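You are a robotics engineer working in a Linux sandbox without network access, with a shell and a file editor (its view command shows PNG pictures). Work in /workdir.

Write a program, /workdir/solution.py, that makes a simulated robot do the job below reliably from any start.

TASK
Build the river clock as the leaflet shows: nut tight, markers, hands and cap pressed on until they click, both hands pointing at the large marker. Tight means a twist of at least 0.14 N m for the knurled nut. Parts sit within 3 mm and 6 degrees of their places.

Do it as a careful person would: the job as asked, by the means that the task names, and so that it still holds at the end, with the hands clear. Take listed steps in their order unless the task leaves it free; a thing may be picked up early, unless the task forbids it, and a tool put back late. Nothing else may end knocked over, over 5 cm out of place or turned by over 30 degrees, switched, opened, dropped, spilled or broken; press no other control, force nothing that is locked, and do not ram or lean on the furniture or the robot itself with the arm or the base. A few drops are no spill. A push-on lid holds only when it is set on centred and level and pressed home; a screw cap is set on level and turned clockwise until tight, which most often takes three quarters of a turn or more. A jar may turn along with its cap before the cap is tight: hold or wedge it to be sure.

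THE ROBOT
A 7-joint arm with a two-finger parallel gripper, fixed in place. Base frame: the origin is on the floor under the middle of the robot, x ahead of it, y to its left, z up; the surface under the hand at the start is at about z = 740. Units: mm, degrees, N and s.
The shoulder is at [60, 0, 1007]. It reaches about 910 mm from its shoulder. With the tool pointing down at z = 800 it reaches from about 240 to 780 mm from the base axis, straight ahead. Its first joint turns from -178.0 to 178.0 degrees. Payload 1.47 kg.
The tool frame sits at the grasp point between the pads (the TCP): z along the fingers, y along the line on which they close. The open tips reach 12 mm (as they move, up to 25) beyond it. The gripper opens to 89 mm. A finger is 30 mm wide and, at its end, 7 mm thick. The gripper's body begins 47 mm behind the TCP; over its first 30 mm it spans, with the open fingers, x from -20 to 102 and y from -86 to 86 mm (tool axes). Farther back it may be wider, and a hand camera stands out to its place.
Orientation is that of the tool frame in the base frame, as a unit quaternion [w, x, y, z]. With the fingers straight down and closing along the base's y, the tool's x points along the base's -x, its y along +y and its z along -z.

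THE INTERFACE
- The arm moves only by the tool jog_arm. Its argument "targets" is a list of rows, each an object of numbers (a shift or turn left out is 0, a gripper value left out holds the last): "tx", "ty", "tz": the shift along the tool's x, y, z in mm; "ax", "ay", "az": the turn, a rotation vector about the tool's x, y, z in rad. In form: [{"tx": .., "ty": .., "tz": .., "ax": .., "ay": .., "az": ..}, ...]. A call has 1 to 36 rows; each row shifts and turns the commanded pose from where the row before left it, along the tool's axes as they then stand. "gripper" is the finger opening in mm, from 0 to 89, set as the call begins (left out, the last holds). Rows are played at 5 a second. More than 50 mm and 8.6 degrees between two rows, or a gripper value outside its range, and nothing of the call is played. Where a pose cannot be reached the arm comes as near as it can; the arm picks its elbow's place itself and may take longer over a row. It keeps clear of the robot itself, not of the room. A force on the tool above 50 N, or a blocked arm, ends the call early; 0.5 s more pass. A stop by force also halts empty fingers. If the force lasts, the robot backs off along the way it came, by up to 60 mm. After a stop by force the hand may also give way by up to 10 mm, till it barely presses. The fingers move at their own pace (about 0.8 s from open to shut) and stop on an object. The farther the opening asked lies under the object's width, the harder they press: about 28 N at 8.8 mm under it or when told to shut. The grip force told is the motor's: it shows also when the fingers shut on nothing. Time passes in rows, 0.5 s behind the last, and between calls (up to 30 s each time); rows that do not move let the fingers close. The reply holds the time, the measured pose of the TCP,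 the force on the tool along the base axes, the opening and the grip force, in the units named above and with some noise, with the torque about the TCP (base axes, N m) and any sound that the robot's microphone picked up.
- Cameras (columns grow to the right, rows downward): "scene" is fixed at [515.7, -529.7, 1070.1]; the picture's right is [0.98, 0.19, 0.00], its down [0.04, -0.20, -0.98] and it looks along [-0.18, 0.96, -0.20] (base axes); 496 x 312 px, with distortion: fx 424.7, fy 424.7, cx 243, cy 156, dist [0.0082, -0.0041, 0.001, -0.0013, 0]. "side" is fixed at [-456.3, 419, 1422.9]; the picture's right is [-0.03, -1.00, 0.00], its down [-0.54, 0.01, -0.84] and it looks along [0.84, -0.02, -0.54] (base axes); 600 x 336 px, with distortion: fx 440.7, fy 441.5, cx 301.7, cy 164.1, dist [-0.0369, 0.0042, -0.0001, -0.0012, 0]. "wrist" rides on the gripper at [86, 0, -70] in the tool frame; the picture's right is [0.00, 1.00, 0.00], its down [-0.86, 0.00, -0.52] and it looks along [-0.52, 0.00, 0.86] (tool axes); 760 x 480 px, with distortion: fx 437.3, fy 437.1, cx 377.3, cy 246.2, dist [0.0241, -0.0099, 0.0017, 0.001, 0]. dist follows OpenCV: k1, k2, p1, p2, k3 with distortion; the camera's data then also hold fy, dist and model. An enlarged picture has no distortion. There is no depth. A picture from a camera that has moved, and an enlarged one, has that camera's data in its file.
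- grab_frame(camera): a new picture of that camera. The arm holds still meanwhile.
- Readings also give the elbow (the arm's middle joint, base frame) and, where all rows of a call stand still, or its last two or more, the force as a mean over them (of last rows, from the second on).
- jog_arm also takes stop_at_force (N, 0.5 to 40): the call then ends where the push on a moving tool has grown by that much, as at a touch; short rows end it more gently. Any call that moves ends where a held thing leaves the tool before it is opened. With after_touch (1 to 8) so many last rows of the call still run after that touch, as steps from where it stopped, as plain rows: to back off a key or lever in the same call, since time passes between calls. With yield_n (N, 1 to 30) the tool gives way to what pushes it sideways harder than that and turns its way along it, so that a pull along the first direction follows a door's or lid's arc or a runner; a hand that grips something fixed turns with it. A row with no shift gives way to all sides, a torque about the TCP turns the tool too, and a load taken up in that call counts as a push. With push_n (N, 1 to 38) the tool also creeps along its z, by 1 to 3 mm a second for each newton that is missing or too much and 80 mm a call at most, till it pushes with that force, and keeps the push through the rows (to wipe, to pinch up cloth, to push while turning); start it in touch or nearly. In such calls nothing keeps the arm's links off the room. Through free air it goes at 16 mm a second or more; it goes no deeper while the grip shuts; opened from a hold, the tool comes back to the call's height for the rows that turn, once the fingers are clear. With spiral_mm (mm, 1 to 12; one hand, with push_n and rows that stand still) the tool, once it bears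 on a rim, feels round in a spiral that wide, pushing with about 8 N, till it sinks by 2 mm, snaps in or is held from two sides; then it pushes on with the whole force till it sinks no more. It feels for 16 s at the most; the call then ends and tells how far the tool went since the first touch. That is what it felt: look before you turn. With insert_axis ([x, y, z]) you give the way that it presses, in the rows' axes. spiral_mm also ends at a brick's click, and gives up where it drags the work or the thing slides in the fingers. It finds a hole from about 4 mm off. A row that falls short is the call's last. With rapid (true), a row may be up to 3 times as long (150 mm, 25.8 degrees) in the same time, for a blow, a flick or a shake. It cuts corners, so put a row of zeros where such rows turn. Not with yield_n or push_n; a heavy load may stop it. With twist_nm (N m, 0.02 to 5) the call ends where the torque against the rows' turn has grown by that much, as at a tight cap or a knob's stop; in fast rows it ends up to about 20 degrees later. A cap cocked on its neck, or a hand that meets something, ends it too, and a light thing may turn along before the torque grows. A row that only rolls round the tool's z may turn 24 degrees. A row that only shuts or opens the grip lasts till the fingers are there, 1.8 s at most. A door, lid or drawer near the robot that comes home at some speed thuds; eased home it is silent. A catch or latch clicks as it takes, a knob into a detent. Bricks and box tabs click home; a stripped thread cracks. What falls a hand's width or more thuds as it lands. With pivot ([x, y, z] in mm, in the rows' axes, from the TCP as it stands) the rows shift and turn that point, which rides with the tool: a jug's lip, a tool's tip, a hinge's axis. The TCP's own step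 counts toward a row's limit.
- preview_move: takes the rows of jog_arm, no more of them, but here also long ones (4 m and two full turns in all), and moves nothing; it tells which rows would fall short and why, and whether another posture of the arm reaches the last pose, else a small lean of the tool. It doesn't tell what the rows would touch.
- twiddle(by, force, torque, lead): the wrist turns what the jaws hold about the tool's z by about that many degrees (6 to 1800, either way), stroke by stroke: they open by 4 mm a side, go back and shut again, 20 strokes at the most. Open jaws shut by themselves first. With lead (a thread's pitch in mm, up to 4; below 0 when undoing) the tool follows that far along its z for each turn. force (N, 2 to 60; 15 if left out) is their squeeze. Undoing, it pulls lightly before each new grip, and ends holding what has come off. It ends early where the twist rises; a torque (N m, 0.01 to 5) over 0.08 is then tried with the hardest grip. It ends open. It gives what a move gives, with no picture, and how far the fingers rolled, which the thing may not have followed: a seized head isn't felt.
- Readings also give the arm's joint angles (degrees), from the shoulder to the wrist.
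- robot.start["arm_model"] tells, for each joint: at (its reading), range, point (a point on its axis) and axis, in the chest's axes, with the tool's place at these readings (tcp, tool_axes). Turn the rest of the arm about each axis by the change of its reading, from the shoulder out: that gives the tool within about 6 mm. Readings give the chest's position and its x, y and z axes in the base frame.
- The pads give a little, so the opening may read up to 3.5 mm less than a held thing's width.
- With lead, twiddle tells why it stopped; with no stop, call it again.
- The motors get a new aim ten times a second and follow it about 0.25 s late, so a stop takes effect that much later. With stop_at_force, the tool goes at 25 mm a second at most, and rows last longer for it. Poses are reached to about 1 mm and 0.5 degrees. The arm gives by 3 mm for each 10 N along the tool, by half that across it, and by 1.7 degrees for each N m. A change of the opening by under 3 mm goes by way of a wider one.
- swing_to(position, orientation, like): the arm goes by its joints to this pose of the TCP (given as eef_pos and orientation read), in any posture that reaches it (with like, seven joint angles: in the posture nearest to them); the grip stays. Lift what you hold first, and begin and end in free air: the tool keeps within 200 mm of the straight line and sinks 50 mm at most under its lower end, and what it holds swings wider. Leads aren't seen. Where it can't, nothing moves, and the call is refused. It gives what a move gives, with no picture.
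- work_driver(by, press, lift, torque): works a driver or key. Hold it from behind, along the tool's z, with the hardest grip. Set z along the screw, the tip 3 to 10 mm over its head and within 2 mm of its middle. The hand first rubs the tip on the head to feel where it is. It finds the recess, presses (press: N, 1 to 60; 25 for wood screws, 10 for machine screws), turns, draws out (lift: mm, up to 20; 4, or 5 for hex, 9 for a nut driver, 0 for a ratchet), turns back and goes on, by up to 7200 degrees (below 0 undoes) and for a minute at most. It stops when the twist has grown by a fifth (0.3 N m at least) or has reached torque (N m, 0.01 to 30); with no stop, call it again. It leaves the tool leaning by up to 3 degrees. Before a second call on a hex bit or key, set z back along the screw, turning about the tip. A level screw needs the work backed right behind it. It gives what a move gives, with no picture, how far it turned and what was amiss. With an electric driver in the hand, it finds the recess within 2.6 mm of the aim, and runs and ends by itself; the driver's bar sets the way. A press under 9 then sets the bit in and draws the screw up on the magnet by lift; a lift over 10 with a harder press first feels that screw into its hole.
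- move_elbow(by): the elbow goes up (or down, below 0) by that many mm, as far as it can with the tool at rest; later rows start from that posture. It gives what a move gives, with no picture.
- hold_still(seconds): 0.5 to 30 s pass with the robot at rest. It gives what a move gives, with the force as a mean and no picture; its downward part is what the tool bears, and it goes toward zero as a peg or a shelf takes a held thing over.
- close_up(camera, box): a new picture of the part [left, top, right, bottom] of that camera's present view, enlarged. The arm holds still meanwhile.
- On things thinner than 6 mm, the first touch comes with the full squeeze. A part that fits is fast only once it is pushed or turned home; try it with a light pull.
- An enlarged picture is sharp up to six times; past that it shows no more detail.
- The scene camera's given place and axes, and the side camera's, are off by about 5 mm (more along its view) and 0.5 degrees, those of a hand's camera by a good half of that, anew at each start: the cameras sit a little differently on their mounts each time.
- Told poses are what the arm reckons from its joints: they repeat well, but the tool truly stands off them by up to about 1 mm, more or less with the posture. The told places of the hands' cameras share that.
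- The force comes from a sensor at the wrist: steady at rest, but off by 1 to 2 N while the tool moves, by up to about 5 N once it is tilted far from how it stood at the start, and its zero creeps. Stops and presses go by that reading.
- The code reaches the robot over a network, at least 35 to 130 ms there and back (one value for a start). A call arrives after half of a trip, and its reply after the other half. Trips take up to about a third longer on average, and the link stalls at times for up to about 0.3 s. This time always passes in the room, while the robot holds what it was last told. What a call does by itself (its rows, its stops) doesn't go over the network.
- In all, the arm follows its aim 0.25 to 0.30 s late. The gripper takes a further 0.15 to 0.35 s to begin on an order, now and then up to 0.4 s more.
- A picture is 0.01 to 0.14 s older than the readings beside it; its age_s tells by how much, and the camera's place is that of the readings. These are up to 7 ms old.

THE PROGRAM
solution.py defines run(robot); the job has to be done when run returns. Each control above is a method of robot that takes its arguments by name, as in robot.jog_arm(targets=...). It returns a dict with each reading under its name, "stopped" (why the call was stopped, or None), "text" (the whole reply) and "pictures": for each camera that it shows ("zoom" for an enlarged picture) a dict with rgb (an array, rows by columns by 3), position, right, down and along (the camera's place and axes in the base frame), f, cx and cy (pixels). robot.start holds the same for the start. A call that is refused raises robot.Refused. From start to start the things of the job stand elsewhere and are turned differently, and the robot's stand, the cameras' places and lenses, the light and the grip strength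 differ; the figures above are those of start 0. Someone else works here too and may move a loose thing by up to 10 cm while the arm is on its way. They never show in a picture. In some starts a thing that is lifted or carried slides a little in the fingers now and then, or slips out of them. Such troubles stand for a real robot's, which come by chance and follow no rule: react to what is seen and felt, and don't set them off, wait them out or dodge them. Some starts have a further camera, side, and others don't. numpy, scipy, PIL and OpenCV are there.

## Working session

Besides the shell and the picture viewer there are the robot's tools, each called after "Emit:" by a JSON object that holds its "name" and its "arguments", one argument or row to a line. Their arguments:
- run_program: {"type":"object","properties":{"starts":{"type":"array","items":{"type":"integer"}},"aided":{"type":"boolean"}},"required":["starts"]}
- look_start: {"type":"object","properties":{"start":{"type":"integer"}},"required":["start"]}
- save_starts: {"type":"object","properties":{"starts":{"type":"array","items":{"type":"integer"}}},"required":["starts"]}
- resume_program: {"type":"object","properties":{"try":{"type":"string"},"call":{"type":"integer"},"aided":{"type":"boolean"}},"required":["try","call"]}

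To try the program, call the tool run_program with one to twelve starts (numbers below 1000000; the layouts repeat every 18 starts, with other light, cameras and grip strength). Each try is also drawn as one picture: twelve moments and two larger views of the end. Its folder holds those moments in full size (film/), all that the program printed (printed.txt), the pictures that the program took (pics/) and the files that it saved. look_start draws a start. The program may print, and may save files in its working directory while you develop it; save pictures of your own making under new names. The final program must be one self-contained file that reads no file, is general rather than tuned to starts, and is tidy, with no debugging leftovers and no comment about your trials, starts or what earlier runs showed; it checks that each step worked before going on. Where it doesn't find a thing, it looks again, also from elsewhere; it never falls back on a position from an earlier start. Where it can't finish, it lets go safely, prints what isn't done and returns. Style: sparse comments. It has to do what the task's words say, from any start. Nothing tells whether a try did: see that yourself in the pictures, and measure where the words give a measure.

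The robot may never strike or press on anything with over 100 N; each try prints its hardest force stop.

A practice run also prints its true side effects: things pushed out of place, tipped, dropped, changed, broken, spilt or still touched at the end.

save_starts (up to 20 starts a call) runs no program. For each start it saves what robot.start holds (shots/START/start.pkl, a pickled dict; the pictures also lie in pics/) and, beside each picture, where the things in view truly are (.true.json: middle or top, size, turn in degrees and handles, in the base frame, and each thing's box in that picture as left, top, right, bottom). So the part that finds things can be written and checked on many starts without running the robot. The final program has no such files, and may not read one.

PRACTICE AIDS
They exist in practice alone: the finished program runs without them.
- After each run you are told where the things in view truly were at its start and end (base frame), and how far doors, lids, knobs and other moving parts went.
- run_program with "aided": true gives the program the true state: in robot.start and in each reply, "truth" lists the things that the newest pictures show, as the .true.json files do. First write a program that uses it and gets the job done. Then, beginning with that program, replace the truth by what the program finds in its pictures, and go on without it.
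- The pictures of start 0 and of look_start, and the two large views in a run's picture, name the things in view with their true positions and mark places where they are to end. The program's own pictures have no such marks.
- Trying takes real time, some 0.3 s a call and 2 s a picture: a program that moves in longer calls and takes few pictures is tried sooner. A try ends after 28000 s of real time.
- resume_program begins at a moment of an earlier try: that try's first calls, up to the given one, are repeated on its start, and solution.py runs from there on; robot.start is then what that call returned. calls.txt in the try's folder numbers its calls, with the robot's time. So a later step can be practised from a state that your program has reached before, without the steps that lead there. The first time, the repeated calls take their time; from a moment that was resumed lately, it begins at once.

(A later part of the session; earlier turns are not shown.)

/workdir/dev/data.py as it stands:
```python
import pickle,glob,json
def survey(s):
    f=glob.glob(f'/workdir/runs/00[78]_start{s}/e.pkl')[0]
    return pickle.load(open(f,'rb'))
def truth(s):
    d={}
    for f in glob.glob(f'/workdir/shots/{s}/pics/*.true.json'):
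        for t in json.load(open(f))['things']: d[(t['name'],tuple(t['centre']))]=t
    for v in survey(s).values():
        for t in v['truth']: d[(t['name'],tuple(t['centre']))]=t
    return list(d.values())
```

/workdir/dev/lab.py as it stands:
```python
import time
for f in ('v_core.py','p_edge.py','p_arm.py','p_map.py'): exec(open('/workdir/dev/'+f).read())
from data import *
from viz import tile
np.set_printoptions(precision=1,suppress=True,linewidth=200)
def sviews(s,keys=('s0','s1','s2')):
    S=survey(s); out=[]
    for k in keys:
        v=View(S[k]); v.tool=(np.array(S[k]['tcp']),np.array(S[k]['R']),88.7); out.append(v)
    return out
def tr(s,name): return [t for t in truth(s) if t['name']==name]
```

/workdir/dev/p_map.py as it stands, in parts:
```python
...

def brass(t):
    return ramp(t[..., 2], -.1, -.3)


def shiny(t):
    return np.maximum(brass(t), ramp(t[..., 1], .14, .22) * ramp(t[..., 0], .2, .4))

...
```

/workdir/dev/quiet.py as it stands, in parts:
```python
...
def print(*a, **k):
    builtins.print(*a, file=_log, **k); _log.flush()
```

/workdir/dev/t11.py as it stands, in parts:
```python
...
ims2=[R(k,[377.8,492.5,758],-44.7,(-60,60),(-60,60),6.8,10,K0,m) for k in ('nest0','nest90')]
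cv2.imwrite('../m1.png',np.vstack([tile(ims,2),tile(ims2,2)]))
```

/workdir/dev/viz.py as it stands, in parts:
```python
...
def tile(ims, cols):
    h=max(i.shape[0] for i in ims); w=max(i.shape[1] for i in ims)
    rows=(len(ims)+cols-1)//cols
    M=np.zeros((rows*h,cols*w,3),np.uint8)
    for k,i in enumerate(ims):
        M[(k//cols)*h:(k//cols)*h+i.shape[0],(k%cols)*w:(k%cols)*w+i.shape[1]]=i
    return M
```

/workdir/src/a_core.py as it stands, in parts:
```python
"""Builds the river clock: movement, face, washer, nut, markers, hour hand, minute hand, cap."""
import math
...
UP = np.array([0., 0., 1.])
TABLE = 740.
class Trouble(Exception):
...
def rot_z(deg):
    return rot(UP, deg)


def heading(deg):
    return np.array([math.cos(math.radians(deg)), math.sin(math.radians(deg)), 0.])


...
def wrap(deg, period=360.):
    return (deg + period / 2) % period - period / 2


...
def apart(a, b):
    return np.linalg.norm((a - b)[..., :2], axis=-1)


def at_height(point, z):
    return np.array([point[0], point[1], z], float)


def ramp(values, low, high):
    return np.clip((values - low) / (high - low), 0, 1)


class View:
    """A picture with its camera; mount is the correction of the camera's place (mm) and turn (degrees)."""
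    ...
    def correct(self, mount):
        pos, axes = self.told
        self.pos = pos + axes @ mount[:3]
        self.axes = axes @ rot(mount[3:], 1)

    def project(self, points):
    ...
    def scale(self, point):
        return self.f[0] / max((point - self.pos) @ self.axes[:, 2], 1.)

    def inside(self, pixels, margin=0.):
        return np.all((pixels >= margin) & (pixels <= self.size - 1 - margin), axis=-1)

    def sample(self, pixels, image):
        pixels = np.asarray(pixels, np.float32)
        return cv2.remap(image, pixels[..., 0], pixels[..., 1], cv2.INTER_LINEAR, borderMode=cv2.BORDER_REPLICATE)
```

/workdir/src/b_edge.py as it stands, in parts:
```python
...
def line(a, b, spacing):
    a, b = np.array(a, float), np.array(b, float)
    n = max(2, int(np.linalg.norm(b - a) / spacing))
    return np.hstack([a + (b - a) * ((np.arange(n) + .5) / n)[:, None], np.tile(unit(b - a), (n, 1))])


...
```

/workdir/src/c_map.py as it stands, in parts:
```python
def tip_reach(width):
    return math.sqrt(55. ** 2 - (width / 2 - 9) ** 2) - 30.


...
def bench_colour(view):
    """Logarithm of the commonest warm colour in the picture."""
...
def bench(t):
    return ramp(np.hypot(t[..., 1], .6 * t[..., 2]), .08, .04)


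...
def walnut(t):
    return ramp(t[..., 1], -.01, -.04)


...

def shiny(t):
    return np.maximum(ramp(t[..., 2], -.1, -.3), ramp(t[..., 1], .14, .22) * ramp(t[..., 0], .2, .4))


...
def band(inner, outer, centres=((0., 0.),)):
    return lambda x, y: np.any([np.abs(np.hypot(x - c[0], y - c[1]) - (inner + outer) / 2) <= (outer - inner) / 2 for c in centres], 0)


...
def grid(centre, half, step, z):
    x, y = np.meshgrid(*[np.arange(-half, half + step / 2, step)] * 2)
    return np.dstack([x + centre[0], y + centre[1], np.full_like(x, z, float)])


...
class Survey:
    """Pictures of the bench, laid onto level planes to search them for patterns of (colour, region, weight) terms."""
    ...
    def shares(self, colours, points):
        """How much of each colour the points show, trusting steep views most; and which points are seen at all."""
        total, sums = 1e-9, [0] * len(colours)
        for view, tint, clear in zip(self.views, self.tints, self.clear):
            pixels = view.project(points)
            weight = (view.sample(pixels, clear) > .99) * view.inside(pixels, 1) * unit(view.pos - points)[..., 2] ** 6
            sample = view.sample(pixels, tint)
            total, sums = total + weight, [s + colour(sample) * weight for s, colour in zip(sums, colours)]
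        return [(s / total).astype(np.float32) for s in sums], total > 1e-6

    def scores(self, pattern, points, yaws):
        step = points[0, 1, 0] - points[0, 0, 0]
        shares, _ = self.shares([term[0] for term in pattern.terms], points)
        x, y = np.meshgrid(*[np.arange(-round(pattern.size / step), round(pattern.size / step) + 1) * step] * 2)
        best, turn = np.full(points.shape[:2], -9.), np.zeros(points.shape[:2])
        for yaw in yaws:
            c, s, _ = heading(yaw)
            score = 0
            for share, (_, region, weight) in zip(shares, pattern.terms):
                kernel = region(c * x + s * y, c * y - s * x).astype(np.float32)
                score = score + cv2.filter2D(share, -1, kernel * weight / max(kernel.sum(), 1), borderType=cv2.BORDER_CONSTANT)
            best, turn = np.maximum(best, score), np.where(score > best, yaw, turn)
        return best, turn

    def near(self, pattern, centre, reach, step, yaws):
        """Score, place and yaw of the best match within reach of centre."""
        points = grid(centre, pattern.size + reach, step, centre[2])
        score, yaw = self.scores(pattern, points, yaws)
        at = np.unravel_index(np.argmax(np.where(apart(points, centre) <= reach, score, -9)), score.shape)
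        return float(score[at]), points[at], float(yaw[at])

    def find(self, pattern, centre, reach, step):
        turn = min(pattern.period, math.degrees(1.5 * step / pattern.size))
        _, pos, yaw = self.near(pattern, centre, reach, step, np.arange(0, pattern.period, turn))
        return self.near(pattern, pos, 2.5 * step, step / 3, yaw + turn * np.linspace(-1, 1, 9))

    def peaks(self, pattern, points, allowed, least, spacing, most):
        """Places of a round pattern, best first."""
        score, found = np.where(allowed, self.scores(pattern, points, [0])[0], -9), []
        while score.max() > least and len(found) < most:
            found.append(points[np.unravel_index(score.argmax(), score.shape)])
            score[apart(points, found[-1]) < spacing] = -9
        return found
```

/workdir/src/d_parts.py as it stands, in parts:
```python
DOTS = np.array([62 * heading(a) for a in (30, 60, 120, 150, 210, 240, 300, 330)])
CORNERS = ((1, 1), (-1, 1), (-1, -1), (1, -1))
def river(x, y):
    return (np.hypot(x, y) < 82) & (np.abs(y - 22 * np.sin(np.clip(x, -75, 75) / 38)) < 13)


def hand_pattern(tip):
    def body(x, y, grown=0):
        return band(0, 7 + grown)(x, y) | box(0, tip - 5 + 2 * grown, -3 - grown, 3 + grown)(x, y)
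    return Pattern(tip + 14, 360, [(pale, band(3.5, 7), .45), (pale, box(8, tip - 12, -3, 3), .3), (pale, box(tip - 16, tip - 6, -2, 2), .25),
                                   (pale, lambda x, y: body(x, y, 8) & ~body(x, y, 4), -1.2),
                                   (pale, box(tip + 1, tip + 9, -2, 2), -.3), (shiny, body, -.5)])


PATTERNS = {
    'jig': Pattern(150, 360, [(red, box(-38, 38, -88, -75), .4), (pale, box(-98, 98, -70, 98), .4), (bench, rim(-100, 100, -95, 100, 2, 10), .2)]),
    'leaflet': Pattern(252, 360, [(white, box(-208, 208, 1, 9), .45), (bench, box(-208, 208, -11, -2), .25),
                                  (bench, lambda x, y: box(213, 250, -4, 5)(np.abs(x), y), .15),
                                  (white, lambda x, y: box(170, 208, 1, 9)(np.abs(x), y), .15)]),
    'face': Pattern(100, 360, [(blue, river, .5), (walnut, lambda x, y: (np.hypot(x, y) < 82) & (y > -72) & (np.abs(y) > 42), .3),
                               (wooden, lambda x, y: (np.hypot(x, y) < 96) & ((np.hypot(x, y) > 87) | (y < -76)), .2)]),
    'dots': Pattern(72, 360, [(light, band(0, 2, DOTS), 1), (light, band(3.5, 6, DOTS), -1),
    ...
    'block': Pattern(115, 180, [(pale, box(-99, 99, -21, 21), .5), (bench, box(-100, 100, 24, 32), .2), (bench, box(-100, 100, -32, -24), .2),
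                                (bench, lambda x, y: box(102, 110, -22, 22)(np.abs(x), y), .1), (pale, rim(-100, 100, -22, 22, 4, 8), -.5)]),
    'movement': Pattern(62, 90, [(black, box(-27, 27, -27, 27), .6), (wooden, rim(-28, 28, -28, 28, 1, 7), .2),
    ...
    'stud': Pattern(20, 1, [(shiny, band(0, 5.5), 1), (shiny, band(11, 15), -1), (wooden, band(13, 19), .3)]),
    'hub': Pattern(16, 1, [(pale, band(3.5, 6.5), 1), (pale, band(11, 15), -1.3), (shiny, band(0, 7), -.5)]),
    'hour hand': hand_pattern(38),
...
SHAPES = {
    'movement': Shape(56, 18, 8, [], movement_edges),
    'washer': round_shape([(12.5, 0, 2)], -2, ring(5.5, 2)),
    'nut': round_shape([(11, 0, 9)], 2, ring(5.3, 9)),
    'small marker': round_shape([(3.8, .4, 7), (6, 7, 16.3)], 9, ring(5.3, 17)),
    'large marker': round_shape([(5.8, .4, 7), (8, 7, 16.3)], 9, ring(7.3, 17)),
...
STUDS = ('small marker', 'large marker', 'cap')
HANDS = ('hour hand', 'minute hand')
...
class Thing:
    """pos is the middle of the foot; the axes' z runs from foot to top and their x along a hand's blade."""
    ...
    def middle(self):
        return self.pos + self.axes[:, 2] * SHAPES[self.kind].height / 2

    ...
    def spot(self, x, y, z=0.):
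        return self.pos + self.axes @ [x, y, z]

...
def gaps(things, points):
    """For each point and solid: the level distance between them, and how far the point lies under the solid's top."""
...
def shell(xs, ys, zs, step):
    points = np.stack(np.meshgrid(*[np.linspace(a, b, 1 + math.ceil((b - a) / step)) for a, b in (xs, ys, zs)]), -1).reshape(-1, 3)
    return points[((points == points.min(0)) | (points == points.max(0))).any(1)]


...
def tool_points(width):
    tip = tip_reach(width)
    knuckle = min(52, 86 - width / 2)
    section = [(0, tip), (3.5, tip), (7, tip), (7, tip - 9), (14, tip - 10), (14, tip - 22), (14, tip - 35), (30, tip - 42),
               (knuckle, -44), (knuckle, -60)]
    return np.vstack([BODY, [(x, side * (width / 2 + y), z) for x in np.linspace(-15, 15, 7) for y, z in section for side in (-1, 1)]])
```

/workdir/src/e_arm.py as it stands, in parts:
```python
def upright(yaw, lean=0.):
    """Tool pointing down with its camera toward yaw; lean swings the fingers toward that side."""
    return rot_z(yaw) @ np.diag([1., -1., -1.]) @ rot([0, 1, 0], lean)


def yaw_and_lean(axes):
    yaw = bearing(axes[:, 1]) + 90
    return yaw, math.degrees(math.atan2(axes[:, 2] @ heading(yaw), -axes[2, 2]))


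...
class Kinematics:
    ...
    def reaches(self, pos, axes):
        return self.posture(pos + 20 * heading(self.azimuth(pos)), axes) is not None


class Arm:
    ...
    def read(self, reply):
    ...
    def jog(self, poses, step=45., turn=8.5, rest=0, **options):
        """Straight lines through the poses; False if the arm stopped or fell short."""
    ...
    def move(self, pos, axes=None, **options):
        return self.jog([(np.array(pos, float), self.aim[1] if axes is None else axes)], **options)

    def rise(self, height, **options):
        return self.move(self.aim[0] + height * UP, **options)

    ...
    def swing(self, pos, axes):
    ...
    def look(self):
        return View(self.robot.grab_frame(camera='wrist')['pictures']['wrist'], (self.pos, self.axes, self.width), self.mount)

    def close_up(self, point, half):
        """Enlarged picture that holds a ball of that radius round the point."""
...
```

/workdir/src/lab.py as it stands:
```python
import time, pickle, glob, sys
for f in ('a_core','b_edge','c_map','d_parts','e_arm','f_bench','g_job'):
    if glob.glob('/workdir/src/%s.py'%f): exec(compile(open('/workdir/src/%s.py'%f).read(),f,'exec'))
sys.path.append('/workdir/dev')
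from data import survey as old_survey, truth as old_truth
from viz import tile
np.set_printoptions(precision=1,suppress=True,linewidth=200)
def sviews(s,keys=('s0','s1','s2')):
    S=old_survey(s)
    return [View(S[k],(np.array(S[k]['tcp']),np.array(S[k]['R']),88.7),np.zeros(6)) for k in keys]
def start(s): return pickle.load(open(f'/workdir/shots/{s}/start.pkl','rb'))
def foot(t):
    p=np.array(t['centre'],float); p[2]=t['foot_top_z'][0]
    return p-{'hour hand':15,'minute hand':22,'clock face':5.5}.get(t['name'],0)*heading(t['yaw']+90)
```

```bash
cd /workdir/src && cat > f_bench.py <<'EOF'


Grasp = namedtuple('Grasp', 'pos yaw lean opening clearance')


def find_dot(view, point):
    """Pixel of the white dot within a few mm of the point, or None."""
    offsets = grid((0, 0), 5, .25, 0)
    radius = apart(offsets, 0)
    for attempt in range(3):
        pixels = view.project(point + offsets)
        if not view.inside(pixels).all():
            return None
        patch = view.sample(pixels, view.rgb)[..., 0]
        if attempt == 0:
            point = point + offsets[np.unravel_index(cv2.GaussianBlur(patch, (0, 0), 6).argmax(), patch.shape)]
            continue
        high, low = np.median(patch[radius < 1.3]), np.median(patch[(radius > 3.7) & (radius < 5)])
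        if high < 1.25 * low + 2:
            return None
        weight = ramp((patch - low) / (high - low), .3, .7) * (radius < 4)
        point = point + (weight[..., None] * offsets).sum((0, 1)) / weight.sum()
    return view.project(point) if 14 < weight.sum() / 16 < 27 else None


class Bench:
    """What stands where, and how the arm gets about among it."""

    def __init__(self, robot):
        self.arm = Arm(robot)
        self.things = []
        self.held = None
        self.colour = None
        self.free = np.zeros((0, 3))
        self.surveys = 0

    def one(self, kind):
        return next((t for t in self.things if t.kind == kind), None)

    def hull(self, width):
        points = tool_points(width)
        if self.held is None:
            return points
        shape = SHAPES[self.held.kind]
        load = shell(*[(-shape.width / 2, shape.width / 2)] * 2, (0, shape.height), 10)
        if self.held.kind in HANDS:
            load = np.vstack([load, line((0, 0, 0), (55, 0, 0), 8)[:, :3]])
        return np.vstack([points, self.held.pos + load @ self.held.axes.T])

    def clearance(self, pos, axes, width, skip=()):
        distance, depth = gaps([t for t in self.things if t not in skip], pos + tool_points(width) @ axes.T)
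        return np.where(depth > -1.5, distance, 99).min()

    def floor(self, points):
        supports = [t for t in self.things if t.kind in ('jig', 'block', 'face')]
        flat = np.reshape(points, (-1, 3))
        distance, depth = gaps(supports, flat)
        return np.where(distance < 0, depth + flat[:, 2:], TABLE).max(1).reshape(np.shape(points)[:-1])

    def go(self, pos, axes, width=None, margin=11.):
        """Travel as low as the things on the way allow, turning the way that the wrist can."""
        arm, (start, turn) = self.arm, self.arm.aim
        (yaw, lean), (yaw_end, lean_end) = yaw_and_lean(turn), yaw_and_lean(axes)
        azimuth, azimuth_end = arm.kin.azimuth(start), arm.kin.azimuth(pos)
        spin = azimuth_end - azimuth + wrap(yaw_end - azimuth_end) - wrap(yaw - azimuth)
        rows = max(1, math.ceil(apart(pos, start) / 40), math.ceil(math.hypot(spin, lean_end - lean) / 8.4))
        poses = [(start + (pos - start) * s, upright(yaw + spin * s, lean + (lean_end - lean) * s)) for s in np.linspace(0, 1, 3 * rows + 1)]
        hull, lows = self.hull(max(arm.width, width or 0)), []
        for p, r in poses:
            points = p + hull @ r.T
            distance, depth = gaps(self.things, points)
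            lows.append(p[2] + max(np.where(distance < margin, depth, -999).max(), TABLE - points[:, 2].min()) + margin)
        lows = ndimage.maximum_filter1d(np.array(lows), 7)
        lows = np.minimum(np.maximum.accumulate(lows), np.maximum.accumulate(lows[::-1])[::-1])
        route = [(at_height(p, max(p[2], low)), r) for (p, r), low in zip(poses, lows)][::3]
        route = route[:1] * (2 if route[0][0][2] > start[2] + 2 else 0) + route[1:]
        if route[-1][0][2] > pos[2] + 2:
            route.append(route[-1])
        options = {} if width is None else {'gripper': float(width)}
        if not arm.jog(route + [(pos, axes)], rest=1, **options):
            raise Trouble('the arm was stopped on its way')

    def viewpoint(self, target, yaw, lean, distance):
        """Pose that has the target in the middle of the picture, or as nearly as the arm reaches."""
        axes, (place, turn) = upright(yaw, lean), self.arm.lens_place
        pos = target - axes @ (place + distance * turn[:, 2])
        for _ in range(20):
            if self.arm.kin.reaches(pos, axes):
                break
            pos = pos - 15 * heading(self.arm.kin.azimuth(pos))
        return pos, axes

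    def overhead(self, target, yaw):
        return self.viewpoint(at_height(target, TABLE), yaw, 31, 500)

    def find_jig(self):
        arm = self.arm
        azimuth = arm.kin.azimuth(arm.pos)
        arm.move(at_height(arm.pos, 1130), gripper=6.)
        for turn in (0, 45, -45, 90, -90, 135, -135):
            centre = arm.kin.shoulder + 520 * heading(azimuth + turn)
            if abs(azimuth + turn) < 140 and arm.swing(*self.overhead(centre, azimuth + turn)):
                view = arm.look()
                score, pos, yaw = Survey([view]).find(PATTERNS['jig'], at_height(centre, 756), 400, 6.)
                if score > .7:
                    self.colour = bench_colour(view)
                    self.things.append(Thing('jig', at_height(pos, TABLE + 12), rot_z(yaw)))
                    return
        raise Trouble('the jig is not in sight')

    def survey(self):
        """Look over the whole bench, each time from other places."""
        jig, views = self.one('jig'), []
        x, y = ((0, 0), (70, -70), (-70, 70))[self.surveys % 3]
        self.surveys += 1
        self.go(at_height(self.arm.aim[0] - 60 * heading(self.arm.kin.azimuth(self.arm.pos)) * (self.arm.pos[2] < 1000), 1100), self.arm.aim[1])
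        for along in (370, 120, -140):
            self.go(*self.overhead(jig.spot(along + x, y), jig.yaw + 90), width=6)
            views.append(self.arm.look())
        self.map_fixtures(Survey(views))
        if not self.arm.mount.any() and self.one('face'):
            self.calibrate()
            for view in views:
                view.correct(self.arm.mount)
            self.map_fixtures(Survey(views), ('jig', 'leaflet', 'block', 'movement'))
        self.map_parts(Survey(views))

    def map_fixtures(self, survey, kinds=('jig', 'leaflet', 'face', 'block', 'movement')):
        # kind: height of what is seen, height of the foot, grid step, least score
        searches = {'jig': (16, 12, 6, .7), 'leaflet': (0, 0, 6, .65), 'face': (38, 24, 6, .7), 'block': (17, 0, 5, .65), 'movement': (18, 0, 4, .65)}
        for kind in kinds:
            known, (seen, foot, step, least) = self.one(kind), searches[kind]
            if known and known.fitted:
                continue
            centre = at_height(self.one('jig').spot(0 if kind == 'jig' else 70, 0), TABLE + seen)
            score, pos, yaw = survey.find(PATTERNS[kind], centre, {'jig': 30, 'leaflet': 330}.get(kind, 520), step)
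            if score > least:
                self.things = [t for t in self.things if t is not known] + [Thing(kind, at_height(pos, TABLE + foot), rot_z(yaw))]

    def map_parts(self, survey):
        before = [t for t in self.things if t.kind in SHAPES and t.kind != 'movement' and not t.fitted]
        self.things = [t for t in self.things if t not in before]
        missing = [kind for kind in ('washer', 'nut') + HANDS if not self.one(kind)]
        jig = self.one('jig')
        points = grid(jig.spot(70, 0), 520, 2., TABLE)
        points[..., 2] = self.floor(points) + 8
        distance, _ = gaps([t for t in self.things if t.kind == 'leaflet' or t.kind == 'movement' and not t.fitted] or [Thing('stud', UP)],
                           points.reshape(-1, 3))
        allowed = distance.min(1).reshape(points.shape[:2]) > 9
        for place in [t.pos for t in self.things if t.fitted and t.kind in SHAPES] + [jig.spot(88 * a, 2.5 + 85.5 * b) for a, b in CORNERS]:
            allowed &= apart(points, place) > 9
        if self.one('movement') and self.one('movement').fitted:
            allowed &= apart(points, jig.pos) > 22

        def add(kind, place, yaw=0.):
            nonlocal allowed
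            self.things.append(Thing(kind, at_height(place, self.floor(place)), rot_z(yaw)))
            allowed = allowed & (apart(points, place) > SHAPES[kind].width / 2 + 5)

        for kind, least in (('washer', .9), ('nut', .42)):
            for place in survey.peaks(PATTERNS[kind], points, allowed, least, 20, 1) if kind in missing else []:
                add(kind, place)
        hubs = survey.peaks(PATTERNS['hub'], points - UP, allowed, .25, 14, 6)
        matches = [(*survey.near(PATTERNS[kind], hub - 3 * UP, 3, 1., range(0, 360, 4)), kind) for hub in hubs for kind in HANDS if kind in missing]
        for score, place, yaw, kind in sorted(matches, key=lambda m: -m[0]):
            if score > .45 and not self.one(kind) and all(apart(place, t.pos) > 10 for t in self.things if t.kind in HANDS):
                add(kind, place, yaw)
        for place in survey.peaks(PATTERNS['stud'], points, allowed, .65 if self.surveys == 1 else .55, 13, 8):
            same = [t for t in before if t.kind in STUDS and apart(t.middle, place) < 5]
            self.things += same[:1]
            if not same:
                add('stud', place)
        (share,), _ = survey.shares([bench], points[::4, ::4])
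        self.free = points[::4, ::4][ndimage.uniform_filter(share, 11) > .9] - 8 * UP

    def sight_dots(self, view, face):
        """The face's dots that the picture shows, as places on the face and pixels."""
        yaws = [face.yaw + a + b for a in np.arange(-12, 12.1, 1.5) for b in (0, 180)]
        _, top, yaw = Survey([view], self.colour).near(PATTERNS['dots'], face.spot(0, 0, 14), 14, 1., yaws)
        pixels = [find_dot(view, top + dot @ rot_z(yaw).T) for dot in DOTS]
        seen = [k for k, p in enumerate(pixels) if p is not None]
        if len(seen) >= 4:
            face.pos, face.axes = top - 14 * UP, rot_z(yaw)
            return [(view, DOTS[seen], np.array([pixels[k] for k in seen]))]
        return []

    def fit_face(self, face, sights, mount_spread=1e-3):
        """Fit the face's pose, and the camera's mount if allowed to, to sighted dots; gives the misfit in pixels."""
        mount, top = self.arm.mount, face.spot(0, 0, 14)

        def misfit(x):
            for view, _, _ in sights:
                view.correct(mount + mount_spread * x[4:] * [1, 1, 1, .1, .1, .1])
            return np.concatenate([(view.project(top + x[:3] + dots @ rot_z(face.yaw + x[3]).T) - pixels).ravel()
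                                   for view, dots, pixels in sights] + [x[2:3] * (1 if mount_spread > 1 else .1), x[4:]])

        fit = least_squares(misfit, np.zeros(10), loss='soft_l1', f_scale=.3)
        face.pos, face.axes = face.pos + fit.x[:3], rot_z(face.yaw + fit.x[3])
        self.arm.mount = mount + (mount_spread > 1) * mount_spread * fit.x[4:] * [1, 1, 1, .1, .1, .1]
        return np.percentile(np.abs(fit.fun[:-7]), 80)

    def calibrate(self):
        """Find how the hand camera sits from views of the face's dots."""
        face, sights = self.one('face'), []
        azimuth = self.arm.kin.azimuth(face.pos)
        for turn, distance in ((-125, 230), (0, 195), (125, 230)):
            self.go(*self.viewpoint(face.spot(0, 0, 14), azimuth + turn, 0, distance), width=89)
            sights += self.sight_dots(self.arm.look(), face)
        if len(sights) < 3 or self.fit_face(face, sights, 30.) > .6:
            self.arm.mount = np.zeros(6)

    def plan_grasp(self, thing, yaws=None, tips=None, leans=(0, 12, 22, 32), offsets=(0, -7, 7)):
        """The reachable grasp with the most room round the fingers, upright where that is possible."""
        shape, kin = SHAPES[thing.kind], self.arm.kin
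        azimuth, current = kin.azimuth(thing.pos), yaw_and_lean(self.arm.aim[1])[0]
        yaws = azimuth + np.arange(-135, 136, 15) if yaws is None else [y for y in yaws if abs(wrap(y - azimuth)) < 150]
        low = min(thing.pos[2], thing.spot(0, 0, shape.height)[2]) if abs(thing.axes[2, 2]) > .9 else thing.middle[2] - shape.width / 2
        contact = at_height(thing.middle, low + (shape.tips if tips is None else tips))
        for lean in leans:
            options = []
            for yaw in yaws:
                axes = upright(yaw, lean)
                for offset in offsets if lean == 0 or thing.kind == 'movement' else (-7,):
                    pos = contact - axes @ [offset, 0, tip_reach(shape.width)]
                    pos[2] += max(0, low + min(shape.tips, 1) - contact[2] + (15 + offset) * math.sin(math.radians(lean))) + .7
                    for gap in (13, 7):
                        room = self.clearance(pos, axes, shape.width + gap, [thing])
                        cost = abs(wrap(yaw - azimuth)) / 120 + abs(wrap(yaw - current)) / 240 + abs(offset) / 4 + (gap < 10)
                        options.append((min(room, 4.5) - cost, Grasp(pos, yaw, lean, shape.width + gap, room)))
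            for _, grasp in sorted(options, key=lambda o: -o[0])[:12]:
                axes = upright(grasp.yaw, lean)
                if grasp.clearance > -1 and kin.reaches(grasp.pos, axes) and kin.reaches(grasp.pos + 55 * UP, axes):
                    return grasp
        return None

    def close_ups(self, target, yaw, lean, distance, half, width):
        """Two enlarged pictures of the target, the second with the camera toward yaw."""
        views, last = [], self.viewpoint(target, yaw, lean, distance)
        current, azimuth = yaw_and_lean(self.arm.aim[1])[0], self.arm.kin.azimuth(target)
        side = math.copysign(1, wrap(current - azimuth) - wrap(yaw - azimuth))
        for turn in (70 * side, -70 * side, 40 * side, -40 * side):
            pose = self.viewpoint(target, yaw + turn, lean, distance)
            if abs(wrap(yaw - azimuth) + turn) < 155 and self.clearance(*pose, width) > 12:
                self.go(*pose, width=width)
                views.append(self.arm.close_up(target, half))
                break
        self.go(*last, width=width)
        return views + [self.arm.close_up(target, half)]
EOF
cat > z_dbg.py <<'EOF'
import builtins, pickle, sys, time as _time
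_log = open('log.txt', 'w')
_STD = ('time','eef_pos','orientation','wrist_force','torque','grip_width','grip_force','joint angles','elbow','chest position','chest axes','mean force',"joints allow a turn about the tool's z of")
np.set_printoptions(precision=2, suppress=True, linewidth=200)
JOINTS = False
def log(*a):
    builtins.print(*a, file=_log); _log.flush()
def _f(v, n=1): return ','.join('%.*f' % (n, x) for x in v)
def short(l):
    return l.replace('the force on the tool changed by as much as was asked', 'TOUCH').replace("; the commanded pose now lies on the row's line, as far along as the tool got", '')
_read = Arm.read; CALLS = [-1]
def _traced(a, r):
    _read(a, r); CALLS[0] += 1
    fr = sys._getframe(1); names = []
    while fr and len(names) < 3 and fr.f_code.co_name not in ('run', '<module>'):
        if fr.f_code.co_name not in ('jog', 'move', 'rise', 'wrapped'): names.append(fr.f_code.co_name)
        fr = fr.f_back
    d = (a.pos - a.aim[0]).round(1) if hasattr(a, 'aim') else ''
    log(' #%d %.0f' % (CALLS[0], r['time']), '<'.join(names[:2]), _f(a.pos), 'y%.1f,%.1f' % tuple(wrap(np.array(yaw_and_lean(a.axes)))), 'd', _f(d), 'F', _f(a.force), 'T', _f(a.torque, 2), 'w', r['grip_width'], round(r['grip_force']),
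        *(['j', _f(r['joint angles'], 0)] if JOINTS else []), *[short(l) for l in r['text'].split('\n') if l.split(':')[0] not in _STD])
Arm.read = _traced
TRUTH = {}
class _Spy:
    def __init__(self, robot): self.r = robot; self.start = robot.start; self.Refused = robot.Refused
    def __getattr__(self, name):
        def call(**k):
            r = getattr(self.r, name)(**k)
            if name in ('grab_frame', 'close_up'): CALLS[0] += 1; TRUTH['last'] = r.get('truth', [])
            return r
        return call
_init = Arm.__init__
Arm.__init__ = lambda self, robot: _init(self, _Spy(robot))
def pack(v):
    return dict(pic=dict(rgb=v.rgb.astype(np.uint8), position=v.told[0], right=v.told[1][:, 0], down=v.told[1][:, 1], along=v.told[1][:, 2], f=v.f[0], fy=v.f[1], cx=v.c[0], cy=v.c[1], dist=v.dist), tool=v.tool)
_kept = open('keep.pkl', 'wb')
def keep(name, bench, views, **more):
    pickle.dump(dict(name=name, views=[pack(v) for v in views], mount=bench.arm.mount, colour=bench.colour, truth=TRUTH.get('last'),
                     things=[(t.kind, t.pos, t.axes, t.fitted) for t in bench.things], **more), _kept); _kept.flush()
def spy(bench, P, half, cam='scene'):
    robot = bench.arm.robot
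    v = View(robot.start['pictures'][cam] if cam in robot.start['pictures'] else robot.grab_frame(camera=cam)['pictures'][cam], None, np.zeros(6))
    u = v.project(np.array(P, float)); h = half * v.scale(np.array(P, float)); w = h * v.size[0] / v.size[1]
    return View(robot.close_up(camera=cam, box=[int(max(0, u[0] - w)), int(max(0, u[1] - h)), int(min(v.size[0], u[0] + w)), int(min(v.size[1], u[1] + h))])['pictures']['zoom'], None, np.zeros(6))
def show_things(b):
    for t in b.things: log('   ', t.kind, _f(t.pos), 'yaw %.1f' % t.yaw, '' if t.standing else 'AXIS ' + _f(t.axes[:, 2], 2), 'fitted' * t.fitted)
def after(cls, name, then):
    f = getattr(cls, name)
    def wrapped(self, *a, **k):
        t = _time.process_time(); r = f(self, *a, **k); then(self, r, _time.process_time() - t, *a, **k); return r
    setattr(cls, name, wrapped)
after(Bench, 'map_parts', lambda b, r, t, s: (log('parts %.1fs' % t), show_things(b), keep('survey', b, s.views)))
after(Bench, 'map_fixtures', lambda b, r, t, s, *a: log('fixtures %.1fs' % t))
after(Bench, 'fit_face', lambda b, r, t, f, s, *a: log('face', _f(f.pos, 2), '%.2f' % f.yaw, [len(x[1]) for x in s], 'misfit %.2f' % r, 'mount', _f(b.arm.mount, 3)))
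EOF
cat > x1.py <<'EOF'
JOINTS = True
def run(robot):
    b = Bench(robot); arm = b.arm
    b.find_jig(); b.survey()
    jig = b.one('jig')
    keep('jig', b, b.close_ups(jig.spot(0, 0, 6), jig.yaw + 90, 0, 185, 62, 89))
    todo = [t for t in b.things if t.kind in SHAPES]
    while todo:
        t = min(todo, key=lambda t: apart(t.pos, arm.pos)); todo.remove(t)
        if t.kind == 'washer': t.pos[2] = 766
        g = b.plan_grasp(t, {'movement': t.yaw + np.arange(0, 360, 90), 'hour hand': [t.yaw], 'minute hand': [t.yaw]}.get(t.kind)) or b.plan_grasp(t, tips=3.5)
        log(t.kind, g)
        if g is None: continue
        target, dist, half = {'movement': (t.spot(0, 0, 25), 200, 55), 'hour hand': (t.spot(12, 0, 4), 170, 32), 'minute hand': (t.spot(18, 0, 4), 170, 38)}.get(t.kind, (t.spot(0, 0, 7), 165, 23))
        keep(t.kind, b, b.close_ups(target, g.yaw, g.lean, dist, half, max(g.opening, 40)), guess=(t.pos, t.axes))
    if abs(robot.start['eef_pos'][0] - 425.8) < 1:
        R = upright(jig.yaw + 90); P = jig.spot(0, 0, 90)
        for mode in ('plain', 'dither', 'repeat'):
            for k in range(4):
                b.go(P + rot_z(k * 90 + 20) @ [60, 0, 30], upright(jig.yaw + 90 + 30 * (k - 1.5)))
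                b.go(P + 10 * UP, R); arm.move(P, step=5, rest=1)
                if mode == 'dither':
                    arm.jog([(P + 2.4 * (1 - i / 14) * heading(90 * i), R) for i in range(15)], rest=1)
                if mode == 'repeat':
                    e = arm.pos - P; e[2] = 0
                    arm.move(P - e, rest=1); arm.jog([], rest=3); arm.rise(-8, step=2)
                log(mode, _f(arm.pos - P, 2))
EOF
cat > b.sh <<'EOF'
#!/bin/bash
cd /workdir/src; cat a_core.py b_edge.py c_map.py d_parts.py e_arm.py f_bench.py $(ls g_job.py 2>/dev/null) "$@" > ../solution.py; python3 -m py_compile ../solution.py
EOF
chmod +x b.sh; cp ../dev/l.sh .; ./b.sh z_dbg.py x1.py
cat > t2.py <<'EOF'
from lab import *
jigs=pickle.load(open('../dev/jigs.pkl','rb'))
NAMES={'clock face':'face','clock movement':'movement','drilled block':'block','knurled nut':'nut'}
for s in map(int,sys.argv[1:]):
    b=Bench.__new__(Bench); b.things=[Thing('jig',at_height(jigs[s][1],752),rot_z(jigs[s][2]))]; b.surveys=1
    S=Survey(sviews(s)); t0=time.time(); b.map_fixtures(S); t1=time.time(); b.map_parts(S); t2=time.time()
    T=[t for t in old_truth(s) if t['name']!='drying rest']; out=[]
    for t in b.things:
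        if t.kind in('jig','leaflet'): out.append(t.kind); continue
        c=min(T,key=lambda c:apart(foot(c),t.pos)); d=apart(foot(c),t.pos)
        ok=d<10 and (NAMES.get(c['name'],c['name'])==t.kind or t.kind=='stud' and ('marker' in c['name'] or 'cap' in c['name']))
        if ok: T.remove(c)
        if not ok: out.append('FALSE %s %s'%(t.kind,t.pos))
        elif t.kind in HANDS: out.append('%.0f/%.0f'%(d,wrap(t.yaw-c['yaw']-90)))
    print(s,out,'missed',[c['name'] for c in T if c['name']!='leaflet'],len(b.free),'%.1f %.1f'%(t1-t0,t2-t1),flush=True)
EOF
(python3 t2.py 0 1 2 3 4 5 6 7 8 > o1.txt & python3 t2.py 9 10 11 12 13 14 15 16 17 > o2.txt; wait); cat o1.txt o2.txt
```

```text
0 ['jig', 'leaflet', '4/0', 'FALSE hour hand [607.1 153.1 757. ]', 'FALSE stud [652.1 363.1 740. ]', 'FALSE stud [670.1 353.1 740. ]'] missed ['hour hand'] 2620 6.6 19.5
1 ['jig', 'leaflet', '4/2', '5/2'] missed ['clock face'] 2809 6.4 19.0
2 ['jig', 'leaflet', '3/5', '5/5'] missed [] 3096 6.0 21.8
3 ['jig', 'leaflet', '4/1', '4/1'] missed [] 2950 7.6 20.9
4 ['jig', '3/-1', '3/3'] missed [] 3097 6.8 20.4
5 ['jig', 'leaflet', '5/0', '4/3'] missed [] 2555 7.7 21.1
6 ['jig', 'leaflet', '2/2', '3/0', 'FALSE stud [132.9 607.9 740. ]', 'FALSE stud [152.9 577.9 778. ]'] missed [] 2297 7.2 21.4
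7 ['jig', 'leaflet', '3/1', '1/6'] missed ['clock face'] 3380 6.8 20.5
8 ['jig', 'leaflet', '3/5', '3/2', 'FALSE stud [364.1 739.1 740. ]'] missed ['clock face'] 2815 7.2 20.8
9 ['jig', 'leaflet', '3/2', '4/0', 'FALSE stud [278.9 437.9 740. ]'] missed ['clock face'] 2843 6.4 18.7
10 ['jig', 'leaflet', '2/1', '3/4'] missed [] 2924 5.2 17.3
11 ['jig', 'leaflet', '1/2', '1/-2'] missed ['clock face'] 3036 6.8 20.2
12 ['jig', 'leaflet', '2/2', '0/1'] missed ['clock face'] 2856 7.5 20.2
13 ['jig', 'leaflet', '2/2', '2/0'] missed [] 2659 6.3 20.2
14 ['jig', 'leaflet', '7/5', '5/0', 'FALSE stud [342.1 795.1 740. ]', 'FALSE stud [320.1 757.1 740. ]', 'FALSE stud [254.1 579.1 778. ]'] missed ['drilled block'] 2854 6.9 22.3
15 ['jig', 'leaflet', '3/-1', '3/0', 'FALSE stud [334.1 707.1 740. ]'] missed ['clock face'] 2768 6.9 20.6
16 ['jig', '2/-2', '2/2'] missed [] 2732 6.9 19.5
17 ['jig', 'leaflet', '5/0', '5/2'] missed ['clock face'] 2793 6.6 20.4
```

```bash
cd /workdir/src && python3 -m cProfile -s tottime t2.py 0 | head -22; cat > t3.py <<'EOF'
from lab import *
jigs=pickle.load(open('../dev/jigs.pkl','rb'))
for s in range(18):
    S=Survey(sviews(s)); c=jigs[s][1]; out=[]
    for kind,name,z,step in (('face','clock face',778,6),('block','drilled block',757,5),('movement','clock movement',758,4)):
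        t=[t for t in old_truth(s) if t['name']==name][0]
        sc,p,y=S.find(PATTERNS[kind],at_height(foot(t),z),30,step); out.append('%s %.2f %.0f %.0f'%(kind,sc,apart(p,foot(t)),wrap(y-t['yaw'],PATTERNS[kind].period)))
    print(s,out)
EOF
python3 t3.py
```

```text
0 ['jig', 'leaflet', '4/0', 'FALSE hour hand [607.1 153.1 757. ]', 'FALSE stud [652.1 363.1 740. ]', 'FALSE stud [670.1 353.1 740. ]'] missed ['hour hand'] 2620 6.7 19.4
         728705 function calls (710924 primitive calls) in 27.253 seconds

   Ordered by: internal time

   ncalls  tottime  percall  cumtime  percall filename:lineno(function)
     8179   20.979    0.003   20.979    0.003 {filter2D}
       26    1.134    0.044   24.995    0.961 c_map:118(scores)
     4332    0.894    0.000    1.107    0.000 c_map:84(<lambda>)
    12997    0.621    0.000    0.621    0.000 {method 'reduce' of 'numpy.ufunc' objects}
       13    0.496    0.038    0.499    0.038 d_parts:127(gaps)
       87    0.306    0.004    0.335    0.004 a_core:75(project)
      162    0.227    0.001    0.227    0.001 {remap}
     8154    0.210    0.000    0.210    0.000 c_map:80(<lambda>)
      264    0.190    0.001    0.457    0.002 _linalg.py:2623(norm)
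       27    0.154    0.006    1.226    0.045 c_map:108(shares)
    91/89    0.140    0.002    0.146    0.002 {built-in method _imp.create_dynamic}
     1003    0.108    0.000    0.108    0.000 {method 'read' of '_io.BufferedReader' objects}
     1095    0.094    0.000    0.130    0.000 a_core:51(ramp)
      167    0.088    0.001    0.414    0.002 a_core:43(apart)
      505    0.073    0.000    0.073    0.000 {built-in method marshal.loads}
     8355    0.070    0.000    0.070    0.000 {method 'astype' of 'numpy.ndarray' objects}
0 ['face 0.77 5 3', 'block 0.90 6 -0', 'movement 0.79 4 -1']
1 ['face 0.64 5 4', 'block 0.88 6 -0', 'movement 0.77 7 -0']
2 ['face 0.75 3 2', 'block 0.91 6 -1', 'movement 0.84 3 -0']
3 ['face 0.85 4 3', 'block 0.89 4 -0', 'movement 0.91 3 -0']
4 ['face 0.87 1 3', 'block 0.87 1 -0', 'movement 0.88 2 0']
5 ['face 0.71 3 4', 'block 0.82 4 -0', 'movement 0.82 4 1']
6 ['face 0.72 3 3', 'block 0.82 4 0', 'movement 0.82 3 7']
7 ['face 0.60 1 3', 'block 0.79 3 -0', 'movement 0.85 2 -0']
8 ['face 0.52 11 2', 'block 0.72 5 -1', 'movement 0.87 3 -4']
9 ['face 0.58 1 2', 'block 0.79 1 2', 'movement 0.87 6 -6']
10 ['face 0.86 3 3', 'block 0.90 3 -0', 'movement 0.81 3 3']
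11 ['face 0.62 1 -177', 'block 0.88 1 1', 'movement 0.86 2 1']
12 ['face 0.58 3 2', 'block 0.88 3 0', 'movement 0.88 0 0']
13 ['face 0.72 1 -176', 'block 0.90 3 -0', 'movement 0.90 3 1']
14 ['face 0.77 4 3', 'block 0.55 6 0', 'movement 0.83 4 -0']
15 ['face 0.57 4 3', 'block 0.86 3 -0', 'movement 0.71 8 -1']
16 ['face 0.87 1 3', 'block 0.85 4 -0', 'movement 0.86 3 0']
17 ['face 0.65 3 2', 'block 0.75 4 0', 'movement 0.71 2 -1']
```

```bash
cd /workdir/src && cat > t4.py <<'EOF'
from lab import *
ims=[];acc=0
for s in range(18):
    S=Survey(sviews(s)); t=[t for t in old_truth(s) if t['name']=='clock face'][0]
    sc,p,y=S.find(PATTERNS['face'],at_height(foot(t),778),30,6)
    G=grid((0,0),110,1.5,0); G[...,1]*=-1
    P=p+G@rot_z(t['yaw']).T
    (a,b,c,bl),seen=S.shares([lambda t:t[...,0],lambda t:t[...,1],lambda t:t[...,2],blue],P)
    ims.append(np.dstack([128+c*300,128+b*700,128+a*200]).clip(0,255).astype(np.uint8)); acc=acc+bl/18
    m=(apart(G,0)<80)&(np.abs(G[...,1])>45)&(G[...,1]>-70)&seen
    print(s,'%.2f %.3f %.3f'%tuple(np.median(x[m]) for x in (a,b,c)))
im=np.dstack([acc*255,acc*255,river(G[...,0],G[...,1])*160]).astype(np.uint8)
cv2.imwrite('../m1.png',tile(ims+[im],10))
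for x in range(-80,81,10):
    col=acc[:,int(round((x+110)/1.5))]; print(x,'%.1f %.1f'%((col*G[:,0,1]).sum()/col.sum(),col.sum()*1.5),end=' | ')
EOF
python3 t4.py
```

```text
0 -0.08 -0.054 0.118
1 -0.09 -0.002 0.177
2 -0.10 -0.023 0.127
3 -0.15 -0.039 0.109
4 -0.18 -0.048 0.097
5 -0.13 -0.020 0.155
6 -0.11 -0.014 0.154
7 -0.11 0.005 0.168
8 -0.06 -0.015 0.157
9 -0.02 0.029 0.200
10 -0.15 -0.044 0.102
11 -0.09 -0.006 0.162
12 -0.11 0.018 0.188
13 -0.12 -0.019 0.141
14 -0.13 -0.029 0.144
15 -0.04 0.001 0.172
16 -0.18 -0.064 0.092
17 -0.08 -0.003 0.175
-80 -14.8 17.0 | -70 -23.9 31.5 | -60 -24.4 28.6 | -50 -23.3 24.2 | -40 -21.5 22.6 | -30 -18.4 27.3 | -20 -13.5 30.5 | -10 -5.8 32.8 | 0 -1.0 31.6 | 10 7.0 39.2 | 20 13.4 38.7 | 30 18.0 36.4 | 40 21.6 31.5 | 50 22.6 22.8 | 60 24.1 24.9 | 70 23.7 26.5 | 80 17.7 14.2 | 
```

View /workdir/m1.png

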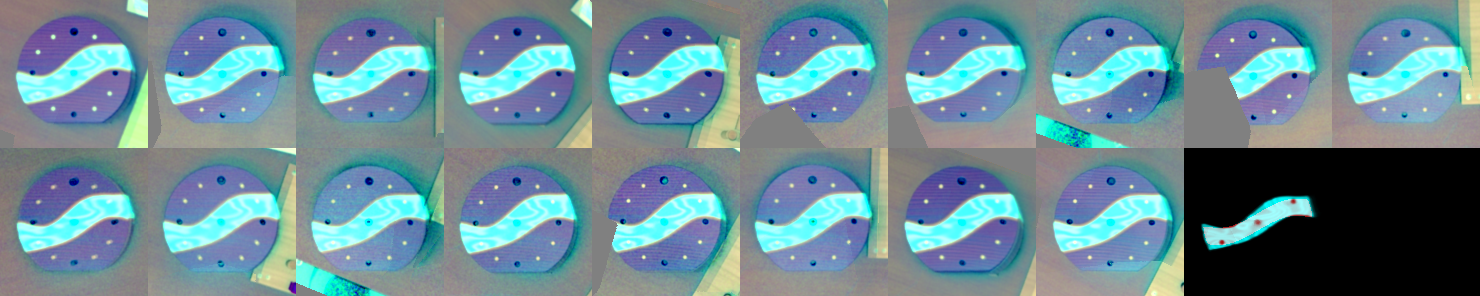

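```bash
cd /workdir/src && python3 - <<'EOF'
import re
def sub(f,a,b):
    s=open(f).read(); assert s.count(a)==1,(f,a,s.count(a)); open(f,'w').write(s.replace(a,b))
sub('c_map.py',"    return ramp(t[..., 1], -.01, -.04)","    return ramp(t[..., 2] - t[..., 1], .08, .13) * ramp(t[..., 1], .15, .08)")
sub('c_map.py',"""def shiny(t):
    return np.maximum(ramp(t[..., 2], -.1, -.3), ""","""def brass(t):
    return ramp(t[..., 2], -.1, -.3)


def shiny(t):
    return np.maximum(brass(t), """)
sub('c_map.py',"""        shares, _ = self.shares([term[0] for term in pattern.terms], points)
""","""        colours = list(dict.fromkeys(term[0] for term in pattern.terms))
        shares = self.shares(colours, points)
""")
sub('c_map.py',"""            for share, (_, region, weight) in zip(shares, pattern.terms):
                kernel = region(c * x + s * y, c * y - s * x).astype(np.float32)
                score = score + cv2.filter2D(share, -1, kernel * weight / max(kernel.sum(), 1), borderType=cv2.BORDER_CONSTANT)
""","""            for share, colour in zip(shares, colours):
                masks = [(region(c * x + s * y, c * y - s * x), weight) for kind, region, weight in pattern.terms if kind is colour]
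                kernel = sum(mask * weight / max(mask.sum(), 1) for mask, weight in masks).astype(np.float32)
                score = score + cv2.filter2D(share, -1, kernel, borderType=cv2.BORDER_CONSTANT)
""")
sub('c_map.py',"trusting steep views most; and which points are seen at all.","trusting steep views most.")
sub('c_map.py',"for s in sums], total > 1e-6","for s in sums]")
sub('d_parts.py',"(np.abs(y - 22 * np.sin(np.clip(x, -75, 75) / 38)) < 13)","(np.abs(y - 24.5 * np.sin(x / 39)) < 14)")
sub('d_parts.py',"-.3), (shiny, body, -.5)])","-.3), (brass, body, -.5)])")
sub('d_parts.py',"(shiny, band(0, 7), -.5)","(brass, band(0, 7), -.5)")
sub('d_parts.py',"(wooden, lambda x, y: (np.hypot(x, y) < 96) & ((np.hypot(x, y) > 87) | (y < -76)), .2)","(walnut, lambda x, y: (np.hypot(x, y) < 96) & ((np.hypot(x, y) > 87) | (y < -76)), -.4)")
sub('d_parts.py',"(y > -72) & (np.abs(y) > 42), .3)","(y > -72) & (np.abs(y) > 42), .5)")
s=open('f_bench.py').read()
a=s.index('    def map_parts'); b=s.index('    def sight_dots')
s=s[:a]+'''    def map_parts(self, survey):
        before = [t for t in self.things if t.kind in SHAPES and t.kind != 'movement' and not t.fitted]
        self.things = [t for t in self.things if t not in before]
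        jig = self.one('jig')
        points = grid(jig.spot(70, 0), 520, 2., TABLE)
        points[..., 2] = self.floor(points) + 8
        allowed = np.all([apart(points, jig.spot(88 * a, 2.5 + 85.5 * b)) > 9 for a, b in CORNERS], 0)

        def exclude(thing, margin):
            allowed[gaps([thing], points.reshape(-1, 3))[0].min(1).reshape(allowed.shape) < margin] = False

        def add(kind, place, yaw=0.):
            self.things.append(Thing(kind, at_height(place, self.floor(place)), rot_z(yaw)))
            exclude(self.things[-1], 5)

        for thing in self.things:
            if thing.kind in ('leaflet', 'face', 'movement') and not thing.fitted:
                exclude(thing, 9)
            elif thing.kind == 'movement':
                allowed &= apart(points, thing.pos) > 20
            elif thing.kind in SHAPES:
                exclude(thing, 4)
        for kind, least in (('washer', .9), ('nut', .42)):
            for place in [] if self.one(kind) else survey.peaks(PATTERNS[kind], points, allowed, least, 20, 1):
                add(kind, place)
        hubs = survey.peaks(PATTERNS['hub'], points, allowed & (np.abs(points[..., 2] - TABLE - 22) > 6), .25, 14, 5)
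        matches = [(*survey.find(PATTERNS[kind], hub - 4 * UP, 2, 2.), kind) for hub in hubs for kind in HANDS if not self.one(kind)]
        for score, place, yaw, kind in sorted(matches, key=lambda m: -m[0]):
            if score > .45 and not self.one(kind) and all(apart(place, t.pos) > 10 for t in self.things if t.kind in HANDS):
                add(kind, place, yaw)
        for place in survey.peaks(PATTERNS['stud'], points, allowed, .65 if self.surveys == 1 else .55, 13, 8):
            same = [t for t in before if t.kind in STUDS and apart(t.middle, place) < 5]
            self.things += same[:1] or [Thing('stud', at_height(place, self.floor(place)))]
        coarse = points[::4, ::4]
        self.free = coarse[ndimage.uniform_filter(survey.shares([bench], coarse)[0], 11) > .9] - 8 * UP

'''+s[b:]
s=s.replace("'face': (38, 24, 6, .7), 'block': (17, 0, 5, .65), 'movement': (18, 0, 4, .65)}","'face': (38, 24, 6, .55), 'block': (17, 0, 6, .5), 'movement': (18, 0, 5, .6)}")
open('f_bench.py','w').write(s)
EOF
cat > ed.py <<'EOF'
def sub(f,a,b):
    s=open(f).read(); assert s.count(a)==1,(f,a,s.count(a)); open(f,'w').write(s.replace(a,b))
def method(f,name,text,indent='    '):
    """replace a def (method or function) by text"""
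    import re
    s=open(f).read(); m=re.search(r'^%sdef %s\(.*?(?=^\n*%s\S|^\n*\S|\Z)'%(indent,name,'' if False else indent+'(?=def |@)' if indent else ''),s[0:],re.S|re.M) if False else None
    lines=s.split('\n'); i=[k for k,l in enumerate(lines) if l.startswith(indent+'def '+name+'(')]; assert len(i)==1,(name,i); i=i[0]; j=i+1
    while j<len(lines) and (not lines[j].strip() or lines[j].startswith(indent+' ')): j+=1
    while not lines[j-1].strip(): j-=1
    open(f,'w').write('\n'.join(lines[:i]+(text.strip('\n').split('\n') if text else [])+lines[j+(0 if text else 1):]))
EOF
python3 t3.py | cut -c1-24 | tr '\n' ' '; (python3 t2.py 0 1 2 3 4 5 6 7 8 > o1.txt & python3 t2.py 9 10 11 12 13 14 15 16 17 > o2.txt; wait); cat o1.txt o2.txt
```

```text
0 ['face 0.85 3 2', 'blo 1 ['face 0.91 5 1', 'blo 2 ['face 0.91 1 1', 'blo 3 ['face 0.93 3 2', 'blo 4 ['face 0.95 1 2', 'blo 5 ['face 0.89 1 1', 'blo 6 ['face 0.94 1 1', 'blo 7 ['face 0.91 1 1', 'blo 8 ['face 0.73 7 2', 'blo 9 ['face 0.88 1 0', 'blo 10 ['face 0.92 3 2', 'bl 11 ['face 0.89 1 1', 'bl 12 ['face 0.89 3 1', 'bl 13 ['face 0.93 1 2', 'bl 14 ['face 0.93 4 0', 'bl 15 ['face 0.82 5 1', 'bl 16 ['face 0.95 1 1', 'bl 17 ['face 0.93 3 1', 'bl 0 ['jig', 'leaflet', '4/6', '4/1'] missed [] 2620 3.4 6.6
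1 ['jig', 'leaflet', '4/1', '5/1'] missed [] 2813 2.9 7.6
2 ['jig', 'leaflet', '3/4', '5/3'] missed [] 3096 3.6 7.4
3 ['jig', 'leaflet', '5/4', '5/2'] missed [] 2955 3.2 7.7
4 ['jig', '2/-0', '3/1'] missed [] 3096 2.9 7.5
5 ['jig', 'leaflet', '4/2', '4/2'] missed [] 2555 3.3 7.8
6 ['jig', 'leaflet', '2/1', '4/1'] missed [] 2304 4.5 8.8
7 ['jig', 'leaflet', '3/2', '1/6'] missed [] 3376 5.1 7.2
8 ['jig', 'leaflet', '2/2', '2/0', 'FALSE stud [364.1 739.1 740. ]'] missed [] 2813 3.6 9.9
9 ['jig', 'leaflet', '4/1', '3/-2'] missed [] 2845 3.6 7.6
10 ['jig', 'leaflet', '1/1', '3/1'] missed [] 2925 3.2 7.1
11 ['jig', 'leaflet', '1/1', '2/-0'] missed [] 3039 3.5 7.1
12 ['jig', 'leaflet', '2/3', '1/3'] missed [] 2850 3.4 7.3
13 ['jig', 'leaflet', '2/2', '1/2'] missed [] 2662 2.9 7.1
14 ['jig', 'leaflet', 'FALSE block [363.1 482.1 740. ]', '6/2', '5/0', 'FALSE stud [342.1 795.1 740. ]', 'FALSE stud [320.1 757.1 740. ]', 'FALSE stud [328.1 771.1 740. ]'] missed ['drilled block'] 2854 3.3 7.3
15 ['jig', 'leaflet', '3/0', '4/2', 'FALSE stud [334.1 707.1 740. ]'] missed [] 2776 3.2 8.3
16 ['jig', '2/-2', '2/2'] missed [] 2732 4.2 9.0
17 ['jig', 'leaflet', '4/-2', '5/2'] missed [] 2803 4.4 10.3
```

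```bash
cd /workdir/src && python3 - <<'EOF'
from ed import *
sub('d_parts.py',"(pale, rim(-100, 100, -22, 22, 4, 8), -.5)","(pale, rim(-100, 100, -22, 22, 5, 7), -1.2)")
EOF
./b.sh z_dbg.py x1.py
```

```text
(no output)
```

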